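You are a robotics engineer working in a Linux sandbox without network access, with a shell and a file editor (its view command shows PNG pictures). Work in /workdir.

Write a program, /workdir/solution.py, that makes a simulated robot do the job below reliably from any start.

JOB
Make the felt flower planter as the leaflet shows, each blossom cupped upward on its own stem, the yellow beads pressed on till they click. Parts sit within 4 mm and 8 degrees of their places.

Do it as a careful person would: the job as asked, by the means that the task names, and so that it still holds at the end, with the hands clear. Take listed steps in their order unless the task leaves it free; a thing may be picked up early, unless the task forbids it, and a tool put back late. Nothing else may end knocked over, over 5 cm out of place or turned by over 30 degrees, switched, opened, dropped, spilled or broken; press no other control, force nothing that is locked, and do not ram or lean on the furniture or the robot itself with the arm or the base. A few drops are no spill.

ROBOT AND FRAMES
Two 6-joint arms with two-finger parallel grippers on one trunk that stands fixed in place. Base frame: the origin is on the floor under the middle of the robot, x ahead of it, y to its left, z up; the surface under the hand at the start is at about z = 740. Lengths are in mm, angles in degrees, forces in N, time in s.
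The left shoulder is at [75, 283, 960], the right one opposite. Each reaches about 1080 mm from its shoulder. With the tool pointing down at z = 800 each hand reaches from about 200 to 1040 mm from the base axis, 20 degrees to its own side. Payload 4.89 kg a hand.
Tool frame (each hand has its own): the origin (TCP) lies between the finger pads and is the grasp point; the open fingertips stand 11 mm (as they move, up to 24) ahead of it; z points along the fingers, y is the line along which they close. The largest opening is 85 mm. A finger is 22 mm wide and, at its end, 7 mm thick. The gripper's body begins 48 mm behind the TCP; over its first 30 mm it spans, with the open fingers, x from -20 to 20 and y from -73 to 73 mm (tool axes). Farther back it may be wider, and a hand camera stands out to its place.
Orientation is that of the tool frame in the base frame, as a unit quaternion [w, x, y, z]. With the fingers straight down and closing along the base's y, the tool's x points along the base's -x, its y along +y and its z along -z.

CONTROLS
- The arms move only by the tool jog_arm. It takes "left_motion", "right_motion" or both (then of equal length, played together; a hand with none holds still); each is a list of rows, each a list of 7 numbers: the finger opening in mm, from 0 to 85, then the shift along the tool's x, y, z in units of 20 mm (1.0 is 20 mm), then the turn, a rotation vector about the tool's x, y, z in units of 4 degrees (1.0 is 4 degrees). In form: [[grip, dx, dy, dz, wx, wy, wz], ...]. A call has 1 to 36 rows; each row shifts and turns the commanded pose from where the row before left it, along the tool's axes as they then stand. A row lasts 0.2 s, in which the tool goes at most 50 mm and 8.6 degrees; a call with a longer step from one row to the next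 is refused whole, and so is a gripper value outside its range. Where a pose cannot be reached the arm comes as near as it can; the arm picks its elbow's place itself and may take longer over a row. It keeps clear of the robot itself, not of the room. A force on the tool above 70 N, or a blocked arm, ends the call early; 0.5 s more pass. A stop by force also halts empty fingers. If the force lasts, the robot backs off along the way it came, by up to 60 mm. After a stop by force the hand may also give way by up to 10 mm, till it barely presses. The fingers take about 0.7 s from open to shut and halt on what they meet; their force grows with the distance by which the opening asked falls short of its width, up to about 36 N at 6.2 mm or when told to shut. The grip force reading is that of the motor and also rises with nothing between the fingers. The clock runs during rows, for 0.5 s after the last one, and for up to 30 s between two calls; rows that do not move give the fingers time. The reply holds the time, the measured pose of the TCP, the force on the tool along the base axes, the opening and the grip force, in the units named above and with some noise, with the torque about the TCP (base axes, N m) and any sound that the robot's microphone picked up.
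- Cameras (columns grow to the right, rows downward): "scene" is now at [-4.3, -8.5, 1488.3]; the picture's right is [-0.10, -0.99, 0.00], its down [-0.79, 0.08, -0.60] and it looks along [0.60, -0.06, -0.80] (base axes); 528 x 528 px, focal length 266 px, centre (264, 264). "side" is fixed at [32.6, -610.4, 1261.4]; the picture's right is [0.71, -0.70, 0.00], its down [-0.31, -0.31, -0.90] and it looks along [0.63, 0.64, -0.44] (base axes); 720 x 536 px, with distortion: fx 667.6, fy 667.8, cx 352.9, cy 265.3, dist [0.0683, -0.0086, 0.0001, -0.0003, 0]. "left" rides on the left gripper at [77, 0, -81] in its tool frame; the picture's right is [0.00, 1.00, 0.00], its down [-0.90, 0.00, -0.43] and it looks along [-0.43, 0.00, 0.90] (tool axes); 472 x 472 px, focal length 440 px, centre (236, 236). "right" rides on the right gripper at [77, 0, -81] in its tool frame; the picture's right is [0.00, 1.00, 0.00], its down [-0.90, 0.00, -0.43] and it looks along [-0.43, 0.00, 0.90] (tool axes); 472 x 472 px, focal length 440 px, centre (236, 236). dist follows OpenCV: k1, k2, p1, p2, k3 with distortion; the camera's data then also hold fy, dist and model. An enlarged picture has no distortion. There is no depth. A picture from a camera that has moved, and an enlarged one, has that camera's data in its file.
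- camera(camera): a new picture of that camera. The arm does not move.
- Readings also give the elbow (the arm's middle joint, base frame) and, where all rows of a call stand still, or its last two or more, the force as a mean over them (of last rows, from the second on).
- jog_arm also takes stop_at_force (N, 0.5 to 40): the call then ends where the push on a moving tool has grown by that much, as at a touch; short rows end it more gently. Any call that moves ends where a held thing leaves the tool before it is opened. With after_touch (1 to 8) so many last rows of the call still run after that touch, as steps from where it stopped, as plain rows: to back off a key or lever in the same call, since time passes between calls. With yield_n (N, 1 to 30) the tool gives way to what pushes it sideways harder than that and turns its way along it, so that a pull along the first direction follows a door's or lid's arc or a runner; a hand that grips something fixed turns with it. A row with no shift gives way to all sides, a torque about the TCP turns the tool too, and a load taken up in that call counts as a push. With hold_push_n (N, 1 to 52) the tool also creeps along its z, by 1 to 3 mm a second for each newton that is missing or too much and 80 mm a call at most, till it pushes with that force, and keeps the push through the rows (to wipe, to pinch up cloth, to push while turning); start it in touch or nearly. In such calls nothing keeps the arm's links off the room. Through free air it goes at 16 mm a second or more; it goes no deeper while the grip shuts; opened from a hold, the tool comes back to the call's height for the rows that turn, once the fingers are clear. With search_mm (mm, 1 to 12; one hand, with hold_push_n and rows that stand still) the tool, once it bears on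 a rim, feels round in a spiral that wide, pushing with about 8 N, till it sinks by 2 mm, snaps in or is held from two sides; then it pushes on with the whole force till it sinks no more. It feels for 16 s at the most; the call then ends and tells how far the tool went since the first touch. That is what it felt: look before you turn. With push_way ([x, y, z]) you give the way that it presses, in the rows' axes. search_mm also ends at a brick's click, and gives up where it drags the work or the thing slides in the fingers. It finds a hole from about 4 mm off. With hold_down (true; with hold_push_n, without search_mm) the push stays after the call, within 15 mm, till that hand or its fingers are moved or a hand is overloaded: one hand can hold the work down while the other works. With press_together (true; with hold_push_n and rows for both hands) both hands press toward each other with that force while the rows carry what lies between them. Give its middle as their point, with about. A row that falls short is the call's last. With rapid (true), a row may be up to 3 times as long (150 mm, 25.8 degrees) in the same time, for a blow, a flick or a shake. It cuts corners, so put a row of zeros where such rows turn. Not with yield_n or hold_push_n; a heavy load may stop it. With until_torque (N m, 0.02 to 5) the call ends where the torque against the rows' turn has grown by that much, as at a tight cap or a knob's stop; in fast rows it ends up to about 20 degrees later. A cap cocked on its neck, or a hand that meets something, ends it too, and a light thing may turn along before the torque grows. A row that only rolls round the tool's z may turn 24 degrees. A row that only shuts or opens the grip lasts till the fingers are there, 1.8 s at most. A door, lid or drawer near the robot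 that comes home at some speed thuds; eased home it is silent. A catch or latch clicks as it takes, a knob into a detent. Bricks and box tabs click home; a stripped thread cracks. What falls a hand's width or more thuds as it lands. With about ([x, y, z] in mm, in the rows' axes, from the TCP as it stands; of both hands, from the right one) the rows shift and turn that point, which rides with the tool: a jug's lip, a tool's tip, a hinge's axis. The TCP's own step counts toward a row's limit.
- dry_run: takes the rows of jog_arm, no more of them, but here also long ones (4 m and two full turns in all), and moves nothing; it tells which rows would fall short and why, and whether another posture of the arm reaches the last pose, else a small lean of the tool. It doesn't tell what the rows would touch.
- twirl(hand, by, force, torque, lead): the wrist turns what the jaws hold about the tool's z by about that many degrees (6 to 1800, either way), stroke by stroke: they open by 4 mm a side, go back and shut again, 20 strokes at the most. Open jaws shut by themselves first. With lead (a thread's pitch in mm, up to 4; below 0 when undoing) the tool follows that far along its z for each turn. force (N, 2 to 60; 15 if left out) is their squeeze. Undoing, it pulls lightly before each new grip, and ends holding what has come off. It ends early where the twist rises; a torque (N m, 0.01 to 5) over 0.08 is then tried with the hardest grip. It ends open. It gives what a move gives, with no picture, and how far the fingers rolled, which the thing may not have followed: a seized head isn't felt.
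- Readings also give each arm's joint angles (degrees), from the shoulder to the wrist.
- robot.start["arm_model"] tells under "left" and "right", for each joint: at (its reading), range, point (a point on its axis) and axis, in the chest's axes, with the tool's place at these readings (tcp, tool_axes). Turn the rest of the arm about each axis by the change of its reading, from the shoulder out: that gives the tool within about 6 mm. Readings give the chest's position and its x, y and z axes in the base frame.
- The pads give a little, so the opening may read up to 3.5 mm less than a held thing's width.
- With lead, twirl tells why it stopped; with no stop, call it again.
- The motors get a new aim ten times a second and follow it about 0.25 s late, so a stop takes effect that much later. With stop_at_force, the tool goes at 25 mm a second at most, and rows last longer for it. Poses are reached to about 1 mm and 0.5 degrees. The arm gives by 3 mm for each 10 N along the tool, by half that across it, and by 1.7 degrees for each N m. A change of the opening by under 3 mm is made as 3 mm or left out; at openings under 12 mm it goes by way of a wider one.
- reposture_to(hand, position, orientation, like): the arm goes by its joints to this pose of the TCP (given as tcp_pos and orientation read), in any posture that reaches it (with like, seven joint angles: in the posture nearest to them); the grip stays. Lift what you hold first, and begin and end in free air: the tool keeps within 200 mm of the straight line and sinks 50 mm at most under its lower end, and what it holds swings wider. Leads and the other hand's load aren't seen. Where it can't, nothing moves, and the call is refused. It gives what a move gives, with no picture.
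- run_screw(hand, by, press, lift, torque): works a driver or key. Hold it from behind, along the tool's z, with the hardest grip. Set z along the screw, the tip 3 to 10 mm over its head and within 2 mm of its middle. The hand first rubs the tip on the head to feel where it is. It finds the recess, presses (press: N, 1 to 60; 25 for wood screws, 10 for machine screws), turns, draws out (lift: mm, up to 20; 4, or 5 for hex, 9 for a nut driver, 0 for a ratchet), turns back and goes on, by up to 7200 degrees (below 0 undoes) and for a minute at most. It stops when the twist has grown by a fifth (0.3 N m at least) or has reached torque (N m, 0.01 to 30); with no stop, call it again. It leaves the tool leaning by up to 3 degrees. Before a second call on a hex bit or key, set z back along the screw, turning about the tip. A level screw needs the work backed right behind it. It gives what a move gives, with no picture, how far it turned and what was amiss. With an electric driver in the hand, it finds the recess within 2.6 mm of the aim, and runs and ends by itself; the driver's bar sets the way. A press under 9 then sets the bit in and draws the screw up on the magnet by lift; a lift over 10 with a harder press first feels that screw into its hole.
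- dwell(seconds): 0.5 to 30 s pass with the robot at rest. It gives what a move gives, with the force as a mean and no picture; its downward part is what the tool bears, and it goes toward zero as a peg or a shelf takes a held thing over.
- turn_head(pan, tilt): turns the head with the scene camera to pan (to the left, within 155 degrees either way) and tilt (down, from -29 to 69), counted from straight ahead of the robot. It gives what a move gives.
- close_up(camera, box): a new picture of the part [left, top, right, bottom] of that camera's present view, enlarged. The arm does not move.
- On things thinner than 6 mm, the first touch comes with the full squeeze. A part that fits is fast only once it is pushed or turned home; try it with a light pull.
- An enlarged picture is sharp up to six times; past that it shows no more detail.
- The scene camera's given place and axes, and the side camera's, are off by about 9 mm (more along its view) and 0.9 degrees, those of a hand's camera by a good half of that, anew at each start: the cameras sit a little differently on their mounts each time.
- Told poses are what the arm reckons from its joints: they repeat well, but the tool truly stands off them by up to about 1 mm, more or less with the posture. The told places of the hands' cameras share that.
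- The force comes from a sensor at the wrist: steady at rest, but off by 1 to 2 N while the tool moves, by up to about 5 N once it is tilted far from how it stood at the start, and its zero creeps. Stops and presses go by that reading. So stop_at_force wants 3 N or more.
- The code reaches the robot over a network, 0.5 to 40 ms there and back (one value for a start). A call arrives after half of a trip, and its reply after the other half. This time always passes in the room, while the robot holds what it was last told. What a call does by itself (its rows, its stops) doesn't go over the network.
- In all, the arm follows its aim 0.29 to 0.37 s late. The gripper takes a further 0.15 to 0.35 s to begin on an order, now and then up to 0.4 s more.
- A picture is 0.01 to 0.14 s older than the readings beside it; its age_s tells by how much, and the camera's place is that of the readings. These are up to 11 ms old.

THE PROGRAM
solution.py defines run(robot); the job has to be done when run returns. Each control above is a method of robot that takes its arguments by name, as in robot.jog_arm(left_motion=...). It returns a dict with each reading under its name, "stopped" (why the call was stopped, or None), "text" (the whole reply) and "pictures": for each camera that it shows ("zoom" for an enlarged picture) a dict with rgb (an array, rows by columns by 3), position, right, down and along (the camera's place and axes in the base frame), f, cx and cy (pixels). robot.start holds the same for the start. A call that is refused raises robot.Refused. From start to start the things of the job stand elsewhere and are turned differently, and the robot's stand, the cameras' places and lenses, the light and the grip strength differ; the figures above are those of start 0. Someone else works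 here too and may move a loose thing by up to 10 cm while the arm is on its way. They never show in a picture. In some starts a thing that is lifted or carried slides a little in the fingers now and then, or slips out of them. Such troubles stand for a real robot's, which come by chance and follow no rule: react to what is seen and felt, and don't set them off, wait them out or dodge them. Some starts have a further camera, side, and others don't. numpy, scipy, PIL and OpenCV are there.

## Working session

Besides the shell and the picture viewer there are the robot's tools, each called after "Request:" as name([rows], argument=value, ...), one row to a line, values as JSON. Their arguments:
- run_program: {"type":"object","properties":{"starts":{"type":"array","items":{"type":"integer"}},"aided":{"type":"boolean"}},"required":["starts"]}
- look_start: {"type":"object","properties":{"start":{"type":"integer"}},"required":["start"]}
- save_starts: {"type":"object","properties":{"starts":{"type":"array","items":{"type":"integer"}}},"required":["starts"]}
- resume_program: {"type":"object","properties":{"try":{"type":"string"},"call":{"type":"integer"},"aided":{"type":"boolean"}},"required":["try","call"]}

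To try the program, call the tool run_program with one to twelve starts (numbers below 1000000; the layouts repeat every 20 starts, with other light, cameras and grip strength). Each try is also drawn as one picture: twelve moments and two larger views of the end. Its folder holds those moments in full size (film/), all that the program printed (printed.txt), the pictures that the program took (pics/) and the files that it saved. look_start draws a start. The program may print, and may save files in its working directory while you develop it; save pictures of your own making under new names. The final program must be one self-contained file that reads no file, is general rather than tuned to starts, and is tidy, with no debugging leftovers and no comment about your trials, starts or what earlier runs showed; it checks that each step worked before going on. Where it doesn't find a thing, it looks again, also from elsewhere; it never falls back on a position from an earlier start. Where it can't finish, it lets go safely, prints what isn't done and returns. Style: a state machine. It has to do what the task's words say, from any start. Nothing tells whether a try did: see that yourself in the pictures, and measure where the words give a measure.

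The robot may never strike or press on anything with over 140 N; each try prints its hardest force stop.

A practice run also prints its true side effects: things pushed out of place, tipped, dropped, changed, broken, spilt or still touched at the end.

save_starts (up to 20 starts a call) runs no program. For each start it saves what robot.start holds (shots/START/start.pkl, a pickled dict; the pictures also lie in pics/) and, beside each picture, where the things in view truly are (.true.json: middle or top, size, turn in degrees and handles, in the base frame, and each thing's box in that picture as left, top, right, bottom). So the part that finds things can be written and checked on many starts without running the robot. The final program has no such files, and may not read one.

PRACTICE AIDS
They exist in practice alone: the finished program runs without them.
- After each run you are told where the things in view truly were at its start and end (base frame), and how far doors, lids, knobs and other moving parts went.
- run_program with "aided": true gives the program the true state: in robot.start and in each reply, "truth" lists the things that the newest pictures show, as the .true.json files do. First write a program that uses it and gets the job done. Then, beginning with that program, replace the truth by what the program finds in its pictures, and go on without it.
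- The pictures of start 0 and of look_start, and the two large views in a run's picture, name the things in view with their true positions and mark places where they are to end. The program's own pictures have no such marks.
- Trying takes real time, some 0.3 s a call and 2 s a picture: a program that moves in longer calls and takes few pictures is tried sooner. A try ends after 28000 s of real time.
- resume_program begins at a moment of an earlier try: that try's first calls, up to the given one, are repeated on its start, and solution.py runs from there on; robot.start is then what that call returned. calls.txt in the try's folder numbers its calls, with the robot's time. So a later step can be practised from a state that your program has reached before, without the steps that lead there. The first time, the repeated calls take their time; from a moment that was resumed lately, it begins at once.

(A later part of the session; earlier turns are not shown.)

```bash
cd /workdir; cat src/c_vision.py src/d_finding.py
```

```text
# ---------------------------------------------------------------------------------------------
# Pictures
# ---------------------------------------------------------------------------------------------

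# Colours as (log red/green, log blue/green) once the light's cast is taken out.
HUES = {'pink': (0.62, 0.28), 'purple': (0.72, 0.98), 'blue': (-0.68, 0.40),
        'green': (-0.75, -0.58), 'yellow': (0.22, -1.25), 'wood': (0.27, -0.36)}


def light_cast(rgb):
    """The colour of the brighter neutral surfaces in a picture."""
    pixels = rgb.reshape(-1, 3).astype(float)
    pixels = pixels[pixels.max(1) < 250]
    bright = pixels[pixels.sum(1) >= np.percentile(pixels.sum(1), 60)]
    cast = np.median(bright / bright[:, 1:2].clip(1), axis=0)
    return cast.astype(np.float32)


def likeness(rgb, colour, cast):
    """How much each pixel looks like the colour, from 0 to 1."""
    logs = np.log(rgb / cast + 6.0)
    u, v = logs[..., 0] - logs[..., 1], logs[..., 2] - logs[..., 1]
    if colour == 'white':
        neutral = np.clip(2.0 - np.hypot(u, 1.3 * (v + 0.02)) / 0.09, 0, 1)
        return neutral * np.clip((rgb[..., 1] - 60) / 30, 0, 1)
    a, b = HUES[colour]
    along = (u * a + v * b) / (a * a + b * b)
    off = np.abs(np.degrees(np.arctan2(u * b - v * a, u * a + v * b)))
    return np.clip((along - 0.25) / 0.3, 0, 1) * np.clip((23 - off) / 8, 0, 1)


def told_frame(picture):
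    return pose(picture['position'], np.c_[picture['right'], picture['down'], picture['along']])


class View:
    """A picture and the pose of its camera, whose axes are right, down and along."""

    def __init__(self, picture, frame, cast):
        self.rgb = cv2.GaussianBlur(np.ascontiguousarray(picture['rgb'], np.float32), (0, 0), 0.8)
        self.frame, self.cast = frame, cast
        self.focal = picture['f']
        self.centre = np.array([picture['cx'], picture['cy']]) - 0.5
        self.size = np.array(self.rgb.shape[1::-1])

    def thinned(self, step):
        """The view with only every so many pixels."""
        cx, cy = self.centre / step + 0.5
        return View({'rgb': self.rgb[::step, ::step], 'f': self.focal / step, 'cx': cx, 'cy': cy}, self.frame, self.cast)

    def depth(self, points):
        return (np.asarray(points) - self.frame[:3, 3]) @ self.frame[:3, 2]

    def project(self, points):
        local = (np.asarray(points) - self.frame[:3, 3]) @ self.frame[:3, :3]
        return self.centre + self.focal * local[..., :2] / np.maximum(local[..., 2:], 5.0)

    def on_level(self, pixels, z):
        slopes = (np.asarray(pixels, float) - self.centre) / self.focal
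        rays = slopes @ self.frame[:3, :2].T + self.frame[:3, 2]
        return self.frame[:3, 3] + rays * (z - self.frame[2, 3]) / np.minimum(rays[..., 2:], -1e-3)

    def shows(self, pixels, margin=0):
        return np.all((pixels >= margin) & (pixels <= self.size - 1 - margin), axis=-1)

    def box(self, points, margin):
        """A square part of the picture that shows the points with a margin (mm) round them."""
        pixels = self.project(points).clip(0, self.size)
        low, high = pixels.min(0), pixels.max(0)
        half = (high - low).max() / 2 + margin * self.focal / max(self.depth(points).mean(), 50)
        half = int(np.clip(half, self.size.min() / 12 + 1, self.size.min() / 2))
        u, v = np.clip(np.round((low + high) / 2), half, self.size - half).astype(int).tolist()
        return [u - half, v - half, u + half, v + half]

    @staticmethod
    def sample(pixels, picture):
        return cv2.remap(picture, pixels.astype(np.float32), None, cv2.INTER_LINEAR)

    def mask(self, colour):
        return likeness(self.rgb, colour, self.cast).astype(np.float32)

    def cover(self, pieces):
        """Marks the pixels that these convex pieces cover."""
        covered = np.zeros(self.rgb.shape[:2], np.uint8)
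        for piece in pieces:
            hull = cv2.convexHull(self.project(piece).clip(-3e4, 3e4).astype(np.float32))
            cv2.fillConvexPoly(covered, np.round(hull * 16).astype(np.int32), 1, shift=4)
        return covered

    def lookup(self, picture, pixels):
        column, row = np.moveaxis(np.clip(np.round(pixels).astype(int), 0, self.size - 1), -1, 0)
        return picture[row, column]


# ---------------------------------------------------------------------------------------------
# Fitting a shape's outline to a picture
# ---------------------------------------------------------------------------------------------

def hull_points(view, piece, frame, spacing):
    """Evenly spaced points on a convex piece's silhouette, and their outward normals in the picture."""
    pixels = view.project(carry(frame, piece))
    hull = cv2.convexHull(pixels.astype(np.float32), returnPoints=False)[:, 0]
    ends = np.roll(hull, -1)
    edges = pixels[ends] - pixels[hull]
    lengths = np.linalg.norm(edges, axis=1) + 1e-9
    travelled = np.r_[0, np.cumsum(lengths)]
    stops = np.linspace(0, travelled[-1], int(np.clip(travelled[-1] / spacing, 8, 300)), endpoint=False)
    edge = np.searchsorted(travelled, stops, side='right') - 1
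    share = ((stops - travelled[edge]) / lengths[edge])[:, None]
    points = piece[hull[edge]] * (1 - share) + piece[ends[edge]] * share
    return points, edges[edge, ::-1] * (1, -1) / lengths[edge, None]


def outline(view, shape, frame, spacing):
    """Points on a shape's silhouette and marks, with their normals and colours."""
    covered = view.cover([carry(frame, piece) for piece in shape.pieces])
    to_camera = unit(carry(inverse(frame), place(view.frame)))
    marks = [(mark, 'mark') for mark, facing in shape.marks if facing @ to_camera > 0.2]
    found = []
    for piece, colour in [*zip(shape.pieces, shape.colours), *marks]:
        points, normals = hull_points(view, piece, frame, spacing)
        pixels = view.project(carry(frame, points))
        keep = view.shows(pixels, 3) & ((view.lookup(covered, pixels + 2.0 * normals) == 0) | (colour == 'mark'))
        found.append((points[keep], normals[keep], np.full(keep.sum(), colour, 'U8')))
    return [np.concatenate(column) for column in zip(*found)]


class EdgeLines:
    """Short lines across a shape's outline in one view, scored for where its edge may lie."""

    STEP = 0.5

    def __init__(self, view, shape, frame, reach, hiders):
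        self.view = view
        self.scale = view.focal / view.depth(carry(frame, shape.middle))
        points, normals, colours = outline(view, shape, frame, max(2.0, 0.5 * self.scale))
        pixels = view.project(carry(frame, points))
        hidden = cv2.dilate(view.cover(hiders), np.ones((5, 5), np.uint8))
        free = view.lookup(hidden, pixels) == 0
        self.points, self.normals, self.pixels = points[free], normals[free], pixels[free]
        count = int(np.ceil((reach * self.scale + 4) / self.STEP))
        self.offsets = np.arange(-count, count + 1) * self.STEP
        if len(self.points):
            self.score(colours[free], hidden)

    def score(self, colours, hidden):
        pixels = self.pixels[:, None] + self.normals[:, None] * self.offsets[None, :, None]
        profile = self.view.sample(pixels, self.view.rgb)
        inside = np.zeros(profile.shape[:2])
        for colour in set(colours):
            lines = profile[colours == colour]
            if colour == 'brass':
                blue = lines[..., 2]
                inside[colours == colour] = np.clip((0.9 - blue / blue.max(1, keepdims=True).clip(1)) / 0.25, 0, 1)
            elif colour != 'mark':
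                inside[colours == colour] = likeness(lines, colour, self.view.cast)
        near = sum(np.roll(inside, k, 1) - np.roll(inside, -k, 1) for k in (3, 5, 7)) / 3
        floor = np.where(np.isin(colours, ('white', 'mark')), 0.4, 0.08)[:, None]
        slope = np.linalg.norm(np.gradient(np.sqrt(profile + 10), axis=1), axis=2) / self.STEP
        self.scores = np.tanh(slope / 1.2) * np.maximum(near, floor) * (slope > 0.12)
        self.scores *= (self.view.lookup(hidden, pixels) == 0) & self.view.shows(pixels, 1)
        self.scores[:, :7] = self.scores[:, -7:] = 0
        self.slope = slope

    def travel(self, frame):
        """How far the pose moves each line's point along its line, in pixels."""
        return ((self.view.project(carry(frame, self.points)) - self.pixels) * self.normals).sum(1)

    def support(self, frame, slack):
        """The sum of the best scores within slack (mm) of the pose."""
        span = int(slack * self.scale / self.STEP) + 1
        index = np.round((self.travel(frame) - self.offsets[0]) / self.STEP).astype(int)
        index = (index[:, None] + np.arange(-span, span + 1)).clip(0, len(self.offsets) - 1)
        return np.take_along_axis(self.scores, index, 1).max(1).sum()

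    def edges(self, frame, width):
        """The best edge on each line within about width (mm) of the pose, its score and its slope."""
        away = (self.offsets - self.travel(frame)[:, None]) / max(width * self.scale, 1.2)
        before, after = np.roll(self.slope, 1, 1), np.roll(self.slope, -1, 1)
        peaks = self.scores * ((self.slope >= before) & (self.slope > after))
        best = np.argmax(peaks * np.exp(-0.5 * away ** 2), axis=1)
        at = np.arange(len(best)), best
        bend = np.minimum(before[at] - 2 * self.slope[at] + after[at], -1e-6)
        fine = np.clip(0.5 * (before[at] - after[at]) / bend, -0.5, 0.5)
        return self.offsets[best] + fine * self.STEP, peaks[at], self.slope[at]


@dataclass
class Fit:
    """share is the part of the outline that lies on an edge; contrast weighs that by how clear the edges are."""

    frame: np.ndarray
    share: float = 0.0
    contrast: float = 0.0
    count: int = 0

    @property
    def good(self):
        return self.share > 0.55 and self.count >= 18


def fit_shape(sights, shape, prior, spread, pivot=None, axes=None, reach=4.0):
    """Fits a pose to the shape's outline in (view, pieces that hide it) pairs.

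    spread holds how far the pose may be from the prior: three shifts along the axes and three turns
    about them, round the shape's point pivot.
    """
    centre = carry(prior, shape.middle if pivot is None else pivot)
    axes = np.eye(3) if axes is None else axes
    shifts, turns = axes * spread[:3], axes * spread[3:]
    about_centre = pose(-centre) @ prior

    def posed(change):
        return pose(centre + shifts @ change[:3]) @ turn(turns @ change[3:]) @ about_centre

    change = np.zeros(6)
    for stage, width in enumerate((reach / 2, reach / 4, 0.5, 0.25)):
        groups = [EdgeLines(view, shape, posed(change), 2 * width + 0.5, hiders) for view, hiders in sights]
        groups = [group for group in groups if len(group.points)]
        if sum(len(group.points) for group in groups) < 12:
            return Fit(prior)
        if stage == 0:
            change = best_slide(groups, posed, shifts, reach)
            width = min(width, 1.2)
        for narrowing in (1.0, 0.8, 0.6):
            change = refine(groups, posed, change, width * narrowing)
    hits, contrasts = [], []
    for group in groups:
        found, strength, slope = group.edges(posed(change), 0.3)
        miss = (found - group.travel(posed(change))) / max(0.3 * group.scale, 0.9)
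        hits.append(np.exp(-0.5 * miss ** 2) * (strength > 0.04))
        contrasts.append(hits[-1] * np.tanh((slope / 0.45) ** 2))
    hits = np.concatenate(hits)
    return Fit(posed(change), hits.mean(), np.concatenate(contrasts).mean(), len(hits))


def best_slide(groups, posed, shifts, reach):
    """Tries shifts across the first view and keeps the one that meets the most edges."""
    ways = np.linalg.pinv(groups[0].view.frame[:3, :2].T @ shifts)
    steps = np.linspace(-reach, reach, 17)
    slides = [np.r_[ways @ step, 0, 0, 0] for step in itertools.product(steps, steps)]
    total = sum(len(group.points) for group in groups)

    def worth(slide):
        frame = posed(slide)
        return sum(group.support(frame, reach / 16) for group in groups) / total - 0.004 * slide @ slide

    return max(slides, key=worth)


def refine(groups, posed, change, width):
    """One robust Gauss-Newton step toward the nearest edges."""
    frames = [posed(change)] + [posed(change + 0.01 * step) for step in np.eye(6)]
    normal, pull = np.eye(6), -change
    for group in groups:
        found, strength, _ = group.edges(frames[0], width)
        travels = np.array([group.travel(frame) for frame in frames])
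        slopes, miss = (travels[1:] - travels[0]) / 0.01, found - travels[0]
        noise = max(0.2 * group.scale, 0.6)
        weight = np.minimum(strength / 0.4, 1) / (1 + (miss / max(width * group.scale, 0.7)) ** 2) ** 2 / noise ** 2
        normal = normal + (slopes * weight) @ slopes.T
        pull = pull + (slopes * weight) @ miss
    return change + np.linalg.solve(normal, pull)


# ---------------------------------------------------------------------------------------------
# Finding the kit and calibrating a hand camera on the planter's holes
# ---------------------------------------------------------------------------------------------

def match_kit(view, around, span, cell):
    """The kit's pose that best explains the green and bright colours in the head's picture."""
    xs, ys = (np.arange(-half, half, cell) for half in np.add(span, 420))
    vivid = np.maximum.reduce([view.mask(colour) for colour in ('pink', 'purple', 'blue')])
    clues = ((vivid, STAND_TOP + 7, 9, HOLDERS['large'] + HOLDERS['small']),
             (view.mask('green'), 18, 4, HOLDERS['leaf'] + HOLDERS['stem']),
             (view.mask('purple'), -17, 3, [(-42.5, y, 0) for y in (-125, -70, 70, 125)]))
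    maps = []
    for mask, z, blur, spots in clues:
        grid = np.stack(np.broadcast_arrays(xs[:, None], ys[None], z), axis=-1) + around
        level = view.sample(view.project(grid), mask)
        peaks = cv2.GaussianBlur(level, (0, 0), blur / cell) - cv2.GaussianBlur(level, (0, 0), 4 * blur / cell)
        maps.append((peaks, np.array(spots, float)))
    edge, size = int(420 / cell), (2 * np.array(span) / cell).astype(int)
    best = (-np.inf, None)
    for yaw in np.arange(-45, 45.1, cell / 4):
        total = np.zeros(size, np.float32)
        for peaks, spots in maps:
            for i, j in np.round(carry(turn(Z * yaw), spots)[:, :2] / cell).astype(int) + edge:
                total += peaks[i:i + size[0], j:j + size[1]]
        i, j = np.unravel_index(total.argmax(), size)
        best = max(best, (total[i, j], pose(around + (xs[i + edge], ys[j + edge], 0)) @ turn(Z * yaw)),
                   key=lambda pair: pair[0])
    return best[1] if best[0] > 2.0 else None


def sort_holders(view, kit, parts):
    """Gives each part the holder on which the head's picture shows its colour or length."""
    masks = {colour: view.mask(colour) for colour in BLOSSOM_COLOURS + ('green',)}

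    def amount(colour, points):
        return view.lookup(masks[colour], view.project(carry(kit, points))).mean()

    def evidence(part, spot):
        if part.blossom:
            return amount(part.sort, ring(PETALS[part.kind][0] * 0.8, 5) + spot)
        if part.sort == 'long':
            head = np.outer(np.arange(112, 125), Z) + spot
            return max(amount('green', head + Y * aside) for aside in range(-8, 9, 2))
        return 0.0

    for kind, spots in HOLDERS.items():
        group = [part for part in parts if part.kind == kind]
        costs = [[1e-7 * (spot[1] - COLUMNS[part.column]) ** 2 - evidence(part, spot) for spot in spots]
                 for part in group]
        for row, column in zip(*linear_sum_assignment(costs)):
            group[row].frame, group[row].rests = kit @ pose(spots[column]), 'holder'


def dark_spots(view, z):
    """Where round, dark spots the size of an eyelet lie on a bright level at this height."""
    blue = view.rgb[..., 2]
    ground = cv2.morphologyEx(blue, cv2.MORPH_CLOSE, np.ones((45, 45), np.uint8))
    count, labels = cv2.connectedComponents((blue < 0.7 * ground).astype(np.uint8))
    spots = []
    for label in np.flatnonzero(np.bincount(labels.ravel(), minlength=count)[1:] > 30) + 1:
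        points = view.on_level(np.argwhere(labels == label)[:, ::-1], z)
        low, high = np.sqrt(np.linalg.eigvalsh(np.cov(points[:, :2].T)).clip(0))
        if 1.7 < low and high < min(4.2, 1.35 * low):
            spots.append(points.mean(0))
    return np.array(spots).reshape(-1, 3)


def match_holes(view, kit, reach):
    """The kit's pose shifted and turned onto the holes in the picture, or None."""
    spots, holes = dark_spots(view, kit[2, 3]), carry(kit, HOLES)
    best = (2.0, None, None)
    for spot, hole in itertools.product(spots, holes):
        if length(spot - hole) < reach:
            gaps = np.linalg.norm(holes[:, None] + spot - hole - spots, axis=2)
            near = gaps.min(1) < 12
            worth = near.sum() - 0.01 * length(spot - hole)
            best = max(best, (worth, holes[near], spots[gaps.argmin(1)[near]]), key=lambda entry: entry[0])
    _, holes, spots = best
    if holes is None:
        return None
    a, b = holes - holes.mean(0), spots - spots.mean(0)
    yaw = np.degrees(np.arctan2(np.cross(a, b)[:, 2].sum(), (a * b).sum()))
    return pose(spots.mean(0)) @ turn(Z * yaw) @ pose(-holes.mean(0)) @ kit


def eyelet_pixels(view, kit, numbers):
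    """Those of the holes that show well, each as its number and the pixel of its middle."""
    fits = [fit_shape([(view, [])], eyelet_shape(number), kit @ pose(HOLES[number]), (4, 4, 12, 0, 0, 0), reach=5)
            for number in numbers]
    return [(number, view.project(place(fit.frame))) for number, fit in zip(numbers, fits) if fit.good]


def solve_mount(shots, mount, kit):
    """The camera's pose on the tool and the kit's pose from (tool pose, view, eyelets) shots."""
    def unpack(x):
        return mount @ pose(x[:3]) @ turn(x[3:6]), pose(x[6:9]) @ kit @ turn(Z * x[9])

    def misses(x):
        camera, planter = unpack(x)
        errors = [x[:6] / (60, 60, 60, 6, 6, 6)]
        for tool, view, eyelets in shots:
            for number, pixel in eyelets:
                local = carry(inverse(tool @ camera) @ planter, HOLES[number])
                errors.append(local[:2] - (pixel - view.centre) / view.focal * local[2])
        return np.concatenate(errors)

    result = least_squares(misses, least_squares(misses, np.zeros(10)).x, loss='soft_l1', f_scale=0.25)
    return (*unpack(result.x), float(np.sqrt(np.mean(result.fun[6:] ** 2))))


# ---------------------------------------------------------------------------------------------
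# Finding loose parts
# ---------------------------------------------------------------------------------------------

# The slopes that a bead comes to rest at, the step of the turns tried and how far the slope may be off.
BEAD_ATTITUDES = ((0, 360, 0), (90, 20, 0), (145, 30, 8), (172, 120, 8), (118, 30, 8), (55, 30, 12), (25, 60, 12))


def on_support(view, kit, pixel):
    """The spot on the table or a fixture that the pixel shows."""
    for low, high in FIXTURES:
        point = view.on_level(pixel, kit[2, 3] + high[2])
        local = carry(inverse(kit), point)[:2]
        if np.all((local > low[:2]) & (local < high[:2])):
            break
    return point


def settled(kit, part, frame):
    """The frame moved up or down till the part rests on what is under it, if it nearly does."""
    local = carry(inverse(kit) @ frame, part.shape.points)
    over = np.all((local[:, None, :2] > FIXTURES[:, 0, :2] + 1) & (local[:, None, :2] < FIXTURES[:, 1, :2] - 1), axis=2)
    gap = (local[:, 2] - FIXTURES[over.argmax(1), 1, 2]).min()
    return shift(z=-gap) @ frame if abs(gap) < 3.5 else frame


def disc(size):
    return cv2.getStructuringElement(cv2.MORPH_ELLIPSE, (int(size) | 1,) * 2)


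def among_curves(view, scale, ignored):
    """Marks what lies among curved edges, which is all that shows of white felt on the planter or the table."""
    down, right = np.gradient(cv2.GaussianBlur(np.sqrt(view.rgb.mean(2) + 10), (0, 0), max(0.35 * scale, 0.6)))
    slope, doubled = np.hypot(down, right) * scale, 2 * np.arctan2(down, right)
    edges = (slope - cv2.blur(slope, (int(6 * scale) + 1,) * 2) > max(0.025, 2.5 * np.median(slope))) & ~ignored
    total, cos, sin = (cv2.GaussianBlur(np.float32(edges * factor), (0, 0), 6 * scale)
                       for factor in (1, np.cos(doubled), np.sin(doubled)))
    curved = np.uint8(edges & (np.hypot(cos, sin) < 0.8 * total))
    return cv2.morphologyEx(curved, cv2.MORPH_CLOSE, disc(24 * scale)) > 0


class Sighting:
    """A patch in a view, with the ray through its middle and the spot where that ray ends."""

    def __init__(self, view, kit, patch):
        self.view, self.patch = view, patch
        self.spot = on_support(view, kit, np.argwhere(patch).mean(0)[::-1])
        self.ray = unit(self.spot - place(view.frame))
        self.area = patch.sum() * (view.depth(self.spot) / view.focal) ** 2
        self.hiders = []

    def over_spot(self, heights):
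        return self.spot + np.outer(heights, self.ray / self.ray[2])

    def misses(self, point):
        return length(np.cross(point - self.spot, self.ray))


def sightings_in(view, kit, part, others, hand):
    """The patches of the part's colour and size that neither the other parts nor the hand account for."""
    scale = view.focal / view.depth(view.on_level(view.centre, kit[2, 3]))
    white = part.colour == 'white'
    known = hand + [piece for other in others if white or other.colour == part.colour for piece in other.pieces()]
    if white or part.kind == 'bead':
        known += [carry(kit, points) for points in [corners(*LABEL)] + [ring(6) + hole for hole in HOLES]]
    ignored = cv2.dilate(view.cover(known), disc(4 * scale)) > 0
    mask = (view.mask(part.colour) > 0.4) & ~ignored & (among_curves(view, scale, ignored) if white else True)
    mask = cv2.morphologyEx(np.uint8(mask), cv2.MORPH_OPEN, disc((9 if white else 5 if part.blossom else 2) * scale))
    count, labels = cv2.connectedComponents(cv2.dilate(mask, disc(14 * scale)) if part.colour == 'green' else mask)
    found = [Sighting(view, kit, (labels == label) & (mask > 0)) for label in range(1, count)]
    return [each for each in found
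            if 0.15 < each.area / FACE_AREAS[part.kind] < 5 and carry(inverse(kit), each.spot)[0] < 245]


def crossing(*sightings):
    """The point nearest to the sightings' rays."""
    planes = [np.eye(3) - np.outer(each.ray, each.ray) + 1e-5 * np.eye(3) for each in sightings]
    return np.linalg.solve(sum(planes), sum(plane @ each.spot for plane, each in zip(planes, sightings)))


def match_patches(sightings, part):
    """The poses in which the part covers its patches best, found by random steps that get shorter."""
    pieces = [piece for piece, colour in zip(part.shape.pieces, part.shape.colours) if colour == part.colour]
    pivot = part.shape.middle if part.kind != 'leaf' else pieces[0].mean(0)
    coarse = [(each.view.thinned(4), each.patch[::4, ::4], each.hiders) for each in sightings]
    coarse = [(view, patch, ~patch & (view.cover(hiders) == 0)) for view, patch, hiders in coarse]

    def overlap(frame):
        placed = [carry(frame, piece - pivot) for piece in pieces]
        covers = ((view.cover(placed) > 0, patch, ground) for view, patch, ground in coarse)
        return sum((cover & patch).sum() / (patch.sum() + (cover & ground).sum() + 1) for cover, patch, ground in covers)

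    def climb(frame):
        best = overlap(frame)
        for size in np.geomspace(4, 0.6, 160):
            trial = pose(RANDOM.normal(0, size, 3)) @ frame @ turn(RANDOM.normal(0, size * 150 / part.shape.size, 3))
            best, frame = max((best, frame), (overlap(trial), trial), key=lambda pair: pair[0])
        return frame

    starts = [pose(crossing(*sightings), axes) for axes in Rotation.from_quat(RANDOM.normal(size=(900, 4))).as_matrix()]
    found = sorted(map(climb, sorted(starts, key=overlap)[-7:]), key=overlap)[-3:]
    return [frame @ turn(X * flip) @ pose(-pivot) for frame in found for flip in (0, 180)]


def fit_loose(sightings, part):
    """Fits a leaf, a stem or a blossom that may lie any way round."""
    sights, spread = [(each.view, each.hiders) for each in sightings], (3, 3, 3, 8, 8, 8)
    priors = match_patches(sightings, part)
    if part.colour == 'white':
        priors += [part.posed(crossing(*sightings), yaw, slope) for slope in (0, 180) for yaw in range(0, 72, 18)]
    best = max((fit_shape(sights, part.shape, prior, spread, reach=5) for prior in priors), key=lambda fit: fit.share)
    return fit_shape(sights, part.shape, best.frame, spread, reach=2)


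def fit_bead(sighting, kit, bead, middle):
    """Fits a bead that stands upright, lies on its side or rests on its dome."""
    best = Fit(None)
    for slope, step, tilt in BEAD_ATTITUDES:
        priors = [settled(kit, bead, bead.posed(middle, yaw, slope)) for yaw in range(0, 360, step)]
        fits = [fit_shape([(sighting.view, sighting.hiders)], bead.shape, prior, (3, 3, 0.1, tilt, tilt, 10), reach=3)
                for prior in priors]
        best = max([best] + fits, key=lambda fit: fit.contrast)
        if best.contrast > 0.75:
            break
    return best


def hole_down(view, frame):
    """The bead's frame with its foot at the end with the dark hole, or None if neither end shows well."""
    facing = unit(place(view.frame) - carry(frame, Z * BEAD_HEIGHT / 2)) @ frame[:3, 2]
    if abs(facing) < 0.45:
        return None
    end = BEAD_HEIGHT * (facing > 0)
    middle, rim = (np.median(view.lookup(view.rgb[..., 1], view.project(carry(frame, ring(radius, end)))))
                   for radius in (1.5, 4.5))
    return frame @ shift(z=BEAD_HEIGHT) @ turn(Y * 180) if (middle < 0.8 * rim) == (facing > 0) else frame
```

```bash
cd /workdir; cat src/e_arm.py src/f_planning.py
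```

```text
# ---------------------------------------------------------------------------------------------
# The arms
# ---------------------------------------------------------------------------------------------

DOWN = turn(Y * 180)
CAMERA_MOUNT = shift(77, 0, -81.7) @ turn(Y * -25.5) @ turn(Z * 90)
PARKING = np.array([420.0, 540.0, 1000.0])
ROW_SHIFT, ROW_TURN, ROWS_A_CALL = 20.0, 4.0, 36


class Trouble(Exception):
    """A step didn't work out and has to be tried afresh."""


def tool_pose(at, yaw=0.0, tilt=0.0):
    """The tool pointing down; tilt turns it about the closing line, raising the camera's side."""
    return pose(at) @ turn(Z * yaw) @ DOWN @ turn(Y * tilt)


def yaw_of(tool):
    return heading(tool @ DOWN)


def raised(frame, by):
    return shift(z=by) @ frame


def hovering(tool, back, up):
    """The tool raised and drawn back from its camera's side, so that the camera sees where it was."""
    return pose(Z * up - back * unit(tool[:3, 0] * (1, 1, 0))) @ tool


def between(a, b, step):
    """Tool poses from a (left out) to b. The yaw never passes through a half turn."""
    ends = [np.r_[place(tool), rotation_vector(swing(-Z, tool[:3, 2])), yaw_of(tool)] for tool in (a, b)]
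    way = ends[1] - ends[0]
    count = int(np.ceil(max(length(way[:3]) / step, (length(way[3:6]) + abs(way[6])) / 8.0, 1e-6)))
    points = (ends[0] + way * k / count for k in range(1, count + 1))
    return [pose(point[:3]) @ turn(point[3:6]) @ turn(Z * point[6]) @ DOWN for point in points]


def tip_reach(opening):
    """How far the fingertips stand ahead of the tool's origin; they swing forward as they shut."""
    return float(np.sqrt(57.5 ** 2 - (opening / 2 - 5.5) ** 2)) - 33.4


def finger_boxes(opening):
    """The pads, the fingers' backs and the knuckles, as boxes in the tool's frame."""
    inner, tip = opening / 2, tip_reach(opening)
    one = np.array([((-11, inner, tip - 40), (11, inner + 7.5, tip)),
                    ((-11, inner + 7, tip - 40), (11, inner + 15, tip - 5)),
                    ((-15, inner + 2, tip - 68), (15, inner + 35, tip - 38))])
    return np.concatenate([one, np.sort(one * (1, -1, 1), axis=1)])


def hand_boxes(opening):
    """The fingers, the gripper's body, its socket, the camera and the wrist."""
    half = min(73.0, opening / 2 + 58)
    return np.concatenate([finger_boxes(opening),
                           [((-20, -half, -90), (20, half, -44)), ((-40, -40, -150), (40, 40, -78)),
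                            ((-56, -20, -135), (-30, 20, -80)), ((40, -18, -130), (104, 18, -79)),
                            ((-45, -45, -200), (45, 45, -142))]])


class Linkage:
    """An arm's joints, for telling beforehand which poses it reaches."""

    MOVING = [0, 1, 3, 4, 5, 6]

    def __init__(self, model, chest):
        self.points = carry(chest, np.array(model['point'])[self.MOVING])
        self.axes = np.array(model['axis'])[self.MOVING] @ chest[:3, :3].T
        self.rest = np.array(model['at'])[self.MOVING]
        self.limits = np.array(model['range'], float)[self.MOVING] + (3, -3)
        self.limits[2, 0], self.limits[4, 0] = 16, 12
        self.tool = chest @ pose(model['tcp'], np.array(model['tool_axes']).T)

    def forward(self, angles):
        moved, points, axes = np.eye(4), [], []
        for point, axis, angle in zip(self.points, self.axes, angles - self.rest):
            points.append(carry(moved, point))
            axes.append(moved[:3, :3] @ axis)
            link = turn(axis * angle)
            link[:3, 3] = point - link[:3, :3] @ point
            moved = moved @ link
        return moved @ self.tool, np.array(points), np.array(axes)

    def solve(self, tool):
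        """The joint angles and the joints' places for a tool pose, or None out of reach."""
        angles = self.rest.copy()
        angles[5] += self.axes[5, 2] * (yaw_of(tool) - yaw_of(self.tool))
        for _ in range(25):
            now, points, axes = self.forward(angles)
            miss = np.r_[place(tool) - place(now), 300 * np.radians(rotation_vector(tool @ inverse(now)))]
            if length(miss) < 1:
                inside = np.all((angles > self.limits[:, 0]) & (angles < self.limits[:, 1]))
                return (angles, points) if inside else None
            slopes = np.c_[np.cross(axes, place(now) - points), 300 * axes].T
            step = np.degrees(np.linalg.solve(slopes.T @ slopes + 100 * np.eye(6), slopes.T @ miss))
            angles += step / max(1.0, np.abs(step).max() / 25)
        return None


class Arm:
    """One arm with its gripper and camera. Its poses are in the frame that both arms share."""

    def __init__(self, robot, name):
        self.robot, self.name, self.reply = robot, name, robot.start
        chest = pose(self.reply['chest position'], np.array(self.reply['chest axes']).T)
        self.linkage = Linkage(self.reply['arm_model'][name], chest)
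        self.parking = tool_pose(PARKING * (1, 1 if name == 'left' else -1, 1))
        self.bias, self.mount, self.calibrated = np.eye(4), CAMERA_MOUNT, False
        picture = self.reply['pictures'][name]
        self.cast = light_cast(picture['rgb'])
        self.whole = View(picture, np.eye(4), self.cast)
        self.grip = float(np.clip(self.opening, 0, 85))
        self.aim = self.tool
        self.load, self.hold, self.width = None, None, None
        self.clicked = False

    @property
    def tool(self):
        w, x, y, z = self.reply[self.name + '_orientation']
        return self.bias @ pose(self.reply[self.name + '_tcp_pos'], Rotation.from_quat([x, y, z, w]).as_matrix())

    @property
    def opening(self):
        return self.reply[self.name + '_opening']

    @property
    def gap(self):
        """The room between the pads: the held part's width, else the opening asked."""
        return self.width if self.load else self.grip

    def jog(self, rows, **options):
        self.reply = self.robot.jog_arm(**{self.name + '_motion': [list(map(float, row)) for row in rows]}, **options)
        sounds = self.reply['text'].partition('heard:')[2].partition('\n')[0]
        self.clicked |= 'snap' in sounds or 'click' in sounds
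        return self.reply['stopped']

    def follow(self, poses, touch=None):
        """Goes through the poses, one a row. With touch (N), tells whether a touch ended the move."""
        steps = [inverse(a) @ b for a, b in zip([self.aim] + poses, poses)]
        rows = [(self.grip, *place(step) / ROW_SHIFT, *rotation_vector(step) / ROW_TURN) for step in steps]
        for first in range(0, len(rows), ROWS_A_CALL):
            stopped = self.jog(rows[first:first + ROWS_A_CALL], **({'stop_at_force': touch} if touch else {}))
            if stopped:
                self.aim = self.tool
                if touch and 'as much as was asked' in stopped:
                    return True
                raise Trouble(f'the {self.name} arm was stopped: {stopped}')
        # The arm moves in steps of about a millimetre, so its aim lies within half a step of it.
        lag = inverse(self.tool) @ poses[-1]
        self.aim = self.tool @ pose(np.clip(0.7 * place(lag), -0.5, 0.5)) @ turn(np.clip(0.7 * rotation_vector(lag), -0.2, 0.2))
        if length(place(lag)) > 5 + 0.012 * sum(length(place(step)) for step in steps):
            raise Trouble(f'the {self.name} arm fell short of its aim')
        return False

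    def move(self, target, step=40.0, touch=None):
        return self.follow(between(self.aim, target, step), touch)

    def settle(self, target, point=(0, 0, 0)):
        """Corrects the last move till the tool's point stands over where the target puts it."""
        for _ in range(3):
            miss = (carry(target, point) - carry(self.tool, point)) * (1, 1, 0)
            if np.abs(self.tool[:3, :2].T @ miss).max() < 0.6:
                break
            self.aim = self.tool
            self.follow([pose(miss) @ self.tool] * 2)

    def press(self, forces, target):
        """Presses along the tool, keeping over the target, with one force after another till something clicks."""
        still, leaning = (self.grip, 0, 0, 0, 0, 0, 0), np.zeros(3)
        for force in forces:
            if not self.clicked:
                aside = place(inverse(self.tool) @ target) * (1, 1, 0)
                self.jog([(self.grip, *aside / ROW_SHIFT, 0, 0, 0)] + [still] * 4, hold_push_n=force)
                leaning += aside
        # The arm has given under the force, so its aim lies deeper than it stands.
        self.jog([(self.grip, *(-leaning - Z * 25) / 5 / ROW_SHIFT, 0, 0, 0)] * 5)
        self.aim = self.tool

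        self.grip = float(np.clip(opening, 0, 85))
        if self.jog([(self.grip, 0, 0, 0, 0, 0, 0)]):
            self.aim = self.tool

    def look(self, points=None, margin=6.0):
        """A picture from the hand's camera, enlarged round the points if there are any."""
        frame = self.tool @ self.mount
        if points is None:
            return View(self.robot.camera(camera=self.name)['pictures'][self.name], frame, self.cast)
        self.whole.frame = frame
        box = self.whole.box(points, margin)
        return View(self.robot.close_up(camera=self.name, box=box)['pictures']['zoom'], frame, self.cast)

    def hiders(self):
        """What of the hand and its load stands between the camera and the table."""
        fingers = [carry(self.tool, corners(*box)) for box in finger_boxes(self.gap)]
        load = [carry(self.tool @ self.hold, piece) for piece in self.load.shape.pieces] if self.load else []
        return fingers + load

    def finger_fronts(self):
        """The fingers' sides toward the camera, which hide some of a held part."""
        fronts = [corners((high[0] - 1, *low[1:]), high) for low, high in finger_boxes(self.gap)]
        return [carry(self.tool, front) for front in fronts]


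# ---------------------------------------------------------------------------------------------
# Room to move
# ---------------------------------------------------------------------------------------------

WRIST_RADIUS, HANDS_APART = 62.0, 260.0
HOLDER_POINTS = np.vstack([ring(radius, z, 8) + spot for spot in HOLDERS['large'] + HOLDERS['small']
                           for radius, z in ((6, -5), (6, 0), (2, 4), (2, 8))]
                          + [ring(2, z, 4) + spot for spot in BEAD_PEGS for z in (3, 7)])


def box_gap(points, boxes, weights=(1, 1, 1)):
    """The least distance between the points and the boxes; below zero inside one."""
    gaps = np.maximum(boxes[:, 0] - points[:, None], points[:, None] - boxes[:, 1]) * weights
    return float((np.linalg.norm(gaps.clip(0), axis=2) + gaps.max(2).clip(max=0)).min(initial=np.inf))


@lru_cache(maxsize=None)
def hand_model(opening):
    """The hand's boxes and points on them."""
    boxes = hand_boxes(opening)
    return boxes, np.array([point for box in boxes for point in itertools.product(*np.linspace(*box, 3).T)])


class Room:
    """Tells how much room a hand and its load have among the fixtures, the leaflet and some points."""

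    def __init__(self, kit, points, leaflet_foot):
        self.to_kit, self.leaflet_foot = inverse(kit), leaflet_foot
        self.points = np.vstack([carry(kit, HOLDER_POINTS), *points])
        self.tree = cKDTree(self.points)
        self.reached = {}

    def from_fixtures(self, points):
        """Heights are known better than places, so a gap beneath the points counts for more."""
        local = carry(self.to_kit, points)
        height, slope = local[:, 2] - TABLE_TOP, np.radians(LEAFLET_SLOPE)
        before_leaflet = (self.leaflet_foot - local[:, 0]) * np.cos(slope) + height * np.sin(slope)
        return min(box_gap(local, FIXTURES, (1, 1, 2.5)), np.maximum(before_leaflet, height - LEAFLET_HEIGHT).min())

    def for_points(self, points):
        return min(self.tree.query(points)[0].min(), self.from_fixtures(points))

    def for_hand(self, tool, opening):
        boxes, points = hand_model(round(opening))
        near = self.points[self.tree.query_ball_point(carry(tool, (0, 0, -70)), 150)]
        return min(box_gap(carry(inverse(tool), near), boxes), self.from_fixtures(carry(tool, points)))

    def for_arm(self, arm, tool):
        room = self.for_hand(tool, max(arm.gap, arm.grip))
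        return min(room, self.for_points(carry(tool @ arm.hold, arm.load.shape.points))) if arm.load else room

    def reaches(self, arm, tool):
        """Whether the arm reaches the pose with its wrist clear, and away from the parked hand."""
        solution = arm.linkage.solve(inverse(arm.bias) @ tool)
        if solution is None:
            return False
        wrist = solution[1][3:]
        from_parked = np.vstack([wrist, place(tool)])[:, :2] - place(arm.parking)[:2] * (1, -1)
        if np.linalg.norm(from_parked, axis=1).min() < HANDS_APART:
            return False
        skin = (wrist[:, None] + WRIST_RADIUS * np.r_[np.eye(3), -np.eye(3)]).reshape(-1, 3)
        return self.tree.query(wrist)[0].min() > WRIST_RADIUS and self.from_fixtures(skin) > 0

    def reaches_down(self, arm, tool):
        """Whether the arm reaches the pose and can come down to it from above and behind."""
        key = arm.name, tool.tobytes()
        if key not in self.reached:
            self.reached[key] = all(self.reaches(arm, hovering(tool, *way)) for way in ((30, 130), (0, 130), (0, 0)))
        return self.reached[key]

    def route(self, arm, target):
        """Tool poses up, across and down to the target, as low as is safe."""
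        start = arm.aim
        ends = min(self.for_arm(arm, start), self.for_arm(arm, target))
        ways = [(start, target, min(ends - 0.5, 14.0))] if ends > 5 else []
        for level in max(start[2, 3], target[2, 3]) + np.arange(0, 260, 15):
            ways.append((raised(start, level - start[2, 3]), raised(target, level - target[2, 3]), 14.0))
        for first, last, needed in ways:
            if (all(self.for_arm(arm, tool) >= needed for tool in [first] + between(first, last, 12))
                    and all(self.reaches(arm, tool) for tool in between(first, last, 80)[::-2])):
                legs = [between(a, b, 40) + [b] for a, b in ((start, first), (first, last), (last, target))
                        if not np.allclose(a, b, atol=1e-3)]
                return sum(legs, []) or [target]
        raise Trouble(f'the {arm.name} arm has no clear way')


# ---------------------------------------------------------------------------------------------
# Grasps
# ---------------------------------------------------------------------------------------------

PICK_TILTS = (0, -14, 14, -28, 28, -40, 42, 52, 62)
PUT_TILTS = (-48, -38, -28, -14, 0, 14, 28, 42, 52, 62, 68)
# Where on a pad a part may be held: how far behind its tip, and how far from its middle line.
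PAD_SPOTS = ([(depth, 0) for depth in (8, 5.5, 3.3, 1.3)]
             + [(depth, side * aside) for depth, aside in ((6, 5), (3.3, 6.5), (2.2, 8.5), (1, 9.8)) for side in (-1, 1)])


@dataclass
class Move:
    """A way to take a part: the frames it may be taken in and put down in, and how the fingers hold it.

    hold is the part's pose in the tool's frame, and width what lies between the pads.
    """

    sources: list
    goals: Iterable
    hold: np.ndarray
    width: float
    cost: float = 0.0
    home: bool = True

    @property
    def open(self):
        return max(self.width + 12, 20.0)

    @property
    def shut(self):
        return max(self.width - 5.5, 0.0)

    @property
    def release(self):
        return max(self.width + 7, 16.0)


@dataclass
class Plan:
    """Which arm makes which move, from where to where."""

    arm: Arm
    move: Move
    source: np.ndarray
    goal: np.ndarray
    cost: float

    @property
    def pick(self):
        return self.source @ inverse(self.move.hold)


def gripping(at_pads, width, depth, aside):
    """The tool pose that has the point at_pads so far behind the fingertips and off the pads' middle line."""
    return at_pads @ shift(-aside, 0, depth - tip_reach(width))


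def spun(frame, period):
    """The frames that a part of this period can't be told from."""
    return [frame @ turn(Z * spin) for spin in np.arange(0, 360, period or 15)]


def moves_upright(part, home):
    """The ways to take an upright part along its axis to its place."""
    def move(width, height, depth, spin=0.0, off_axis=0.0, aside=0.0, tilt=0.0, cost=0.0):
        tool = gripping(tool_pose(turn(Z * spin)[:3, 1] * off_axis + Z * height, spin, tilt), width, depth, aside)
        return Move(spun(part.frame, part.period), spun(home, part.period), inverse(tool), width, cost + abs(tilt) / 5)

    if part.kind == 'leaf':
        return [move(4, 48, 10, spin=90)]
    if part.kind == 'stem':
        return [move(16, part.shape.top - PIN - 6, 14, tilt=tilt) for tilt in (0, 14, 26)]
    if part.kind == 'bead':
        return [move(2 * BEAD_RADIUS, BEAD_HEIGHT / 2, 3, aside=aside, cost=abs(aside) / 2) for aside in (0, -6, 6)]
    # One pad meets one petal of a blossom and the other meets two.
    middle, radius = PETALS[part.kind][:2]
    one, two = middle + radius, middle * np.cos(np.radians(36)) + radius
    height = 2.0 if part.kind == 'large' else 4.6
    return [move(one + two, height + higher, 0, spin, side * (one - two) / 2, cost=3 * higher)
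            for higher in (0, 3.5) for spin, side in ((0, -1), (180, 1))]


def grip_lines(part):
    """Where else the pads can meet the part: a point and a direction in its frame, the width there and a cost."""
    up = part.frame[2, :3]
    across = [unit(np.cross(Z, up))] if abs(up[2]) < 0.98 else ring(1, count=24)[:12] @ part.frame[:3, :3]
    if part.kind == 'leaf':
        return [(Z * 45, Y, 24.5, 0), (Z * 48, X, 4, 0)] + [(Z * 19, way, 12, 3) for way in across]
    if part.kind == 'stem':
        seat = part.shape.top - PIN
        return [(Z * z, way, width, cost) for z, width, cost in ((seat - 6, 16, 0), (seat - 38, 8, 0.5), (25, 8, 3))
                for way in across]
    if part.kind == 'bead':
        return [(part.shape.middle, way, 2 * BEAD_RADIUS, 0) for way in across] + [(part.shape.middle, Z, BEAD_HEIGHT, 3)]
    # Across the two petals that flank a third.
    middle, radius, curve, rise = PETALS[part.kind]
    along, half = middle * np.cos(np.radians(72)), middle * np.sin(np.radians(72)) + radius
    height = rise + curve * (along ** 2 + half ** 2) + 0.5
    return [(carry(petal, (along, 0, height)), petal[:3, 1], 2 * half, 0) for petal in spun(turn(Z * -90), 72)]


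def holds(part, room):
    """The ways in which the fingers have room to take the part as it lies, as moves that have no goal yet."""
    found = []
    for (point, way, width, cost), side, tilt in itertools.product(grip_lines(part), (1, -1), PICK_TILTS):
        way = side * part.frame[:3, :3] @ way
        if abs(way[2]) > 0.65:
            continue
        # Felt that is taken by its rim may lie a little aslant between level fingers.
        if width > 20 and abs(way[2]) < 0.3:
            width, way = width * length(way[:2]), unit(way * (1, 1, 0))
        down = unit(np.cross(way, np.cross(way, Z)))
        at_pads = pose(carry(part.frame, point), np.c_[np.cross(way, down), way, down]) @ turn(Y * tilt)
        for depth, aside in PAD_SPOTS:
            tool = gripping(at_pads, width, depth, aside)
            move = Move([part.frame], [], inverse(tool) @ part.frame, width,
                        cost + 7 / min(depth, 11 - abs(aside)) + abs(tilt) / 60 + 4 * abs(way[2]))
            if (room.for_hand(tool, width) > 1 and any(rate_stands(room, move.sources, move.hold, move.open))
                    and box_gap(carry(move.hold, part.shape.points), hand_model(round(width + 4))[0]) > 0):
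                found.append(move)
    return found


def moves_tilted(part, moves, home):
    """Those of the holds that take a leaf or a stem to its hole with its foot in the camera's sight."""
    return [replace(move, goals=spun(home, part.period), cost=move.cost + 6 * move.hold[0, 2] ** 2)
            for move in moves if move.hold[0, 2] < 0.1 and move.hold[2, 2] < -0.6]


def moves_aside(part, moves, spots):
    """The ways to put the part down on a spare spot: a leaf or a stem lying flat, anything else upright."""
    def goals(frame):
        # What doesn't stand has its axis along the board's edge, which leaves room for a leaning hand.
        yaws = np.arange(0, 360, 30) if lean(frame) < 30 else np.array([-90, 90]) - bearing(frame[:3, 2])
        return (spot @ turn(Z * yaw) @ frame for spot in spots for yaw in yaws)

    def laid(move, tilt):
        tool = tool_pose((0, 0, 0), 0, tilt)
        frame = tool @ move.hold
        lowest = carry(frame, part.shape.points)[:, 2].min()
        fall = max(lowest - carry(tool, hand_model(round(move.width))[1])[:, 2].min() + 0.6, 0)
        frame = pose((*-carry(frame, part.shape.middle)[:2], fall - lowest)) @ frame
        amiss = abs(lean(frame) - 90) if part.kind in ('leaf', 'stem') else lean(frame)
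        # Short of standing on its rim, a blossom topples onto its foot.
        cost = amiss / 15 + 15 * (amiss > 90) + 0.8 * max(amiss - 80, 0) if part.blossom else amiss / 4
        cost += move.cost + abs(tilt) / 60 + fall * (0.3 if part.blossom else 1.5)
        return replace(move, goals=goals(frame), cost=cost, home=False)

    return [best for move in moves
            for best in sorted((laid(move, tilt) for tilt in PUT_TILTS), key=lambda each: each.cost)[:2]]


def rate_stands(room, frames, hold, opening):
    """The frames at which the hand has room to come down on the part, each with its tool pose and a cost."""
    for frame in frames:
        tool = frame @ inverse(hold)
        if tool[2, 2] < -0.3 and abs(yaw_of(tool)) < 166:
            gap = room.for_hand(tool, opening)
            if gap > 1:
                gap = min(gap, *(room.for_hand(raised(tool, by), opening) for by in (12, 25, 45, 70, 100)))
            if gap > 1:
                yield frame, tool, 12 / min(gap, 10) + max(abs(yaw_of(tool)) - 110, 0) / 30


class Planner:
    """Chooses among moves. The first arm is preferred; variety adds chance to the costs, for trying another way."""

    def __init__(self, arms, pick_room, put_room, variety=0.0):
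        self.arms, self.pick_room, self.put_room, self.variety = arms, pick_room, put_room, variety

    def chance(self):
        return RANDOM.uniform(0, self.variety)

    def plan(self, move):
        """The cheapest way for an arm to make the move, or None."""
        picks = list(rate_stands(self.pick_room, move.sources, move.hold, move.open))
        if not any(self.pick_room.reaches_down(arm, pick) for _, pick, _ in picks for arm in self.arms):
            return None
        puts, options = rate_stands(self.put_room, move.goals, move.hold, move.release), []
        for (source, pick, pick_cost), (goal, put, put_cost) in itertools.product(picks, puts):
            cost = move.cost + pick_cost + put_cost + abs(yaw_of(put) - yaw_of(pick)) / 120
            for rank, arm in enumerate(self.arms):
                way = length(place(pick) - place(arm.parking)) / 400 + abs(yaw_of(pick) - yaw_of(arm.aim)) / 240
                options.append((Plan(arm, move, source, goal, cost + way + 0.4 * rank + self.chance()), pick, put))
        return next((plan for plan, pick, put in sorted(options, key=lambda option: option[0].cost)
                     if self.pick_room.reaches_down(plan.arm, pick) and self.put_room.reaches_down(plan.arm, put)), None)

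    def best(self, moves):
        """The best of the first few moves that can be made, cheapest first, or None."""
        plans = map(self.plan, sorted(moves, key=lambda move: move.cost + self.chance()))
        return min(itertools.islice(filter(None, plans), 6), key=lambda plan: plan.cost + self.chance(), default=None)


def aimed(arm, point, distance, yaw, tilt):
    """The tool pose that has the point in the middle of the hand camera's picture."""
    tool = tool_pose((0, 0, 0), yaw, tilt)
    return pose(point - carry(tool @ arm.mount, Z * distance)) @ tool
```

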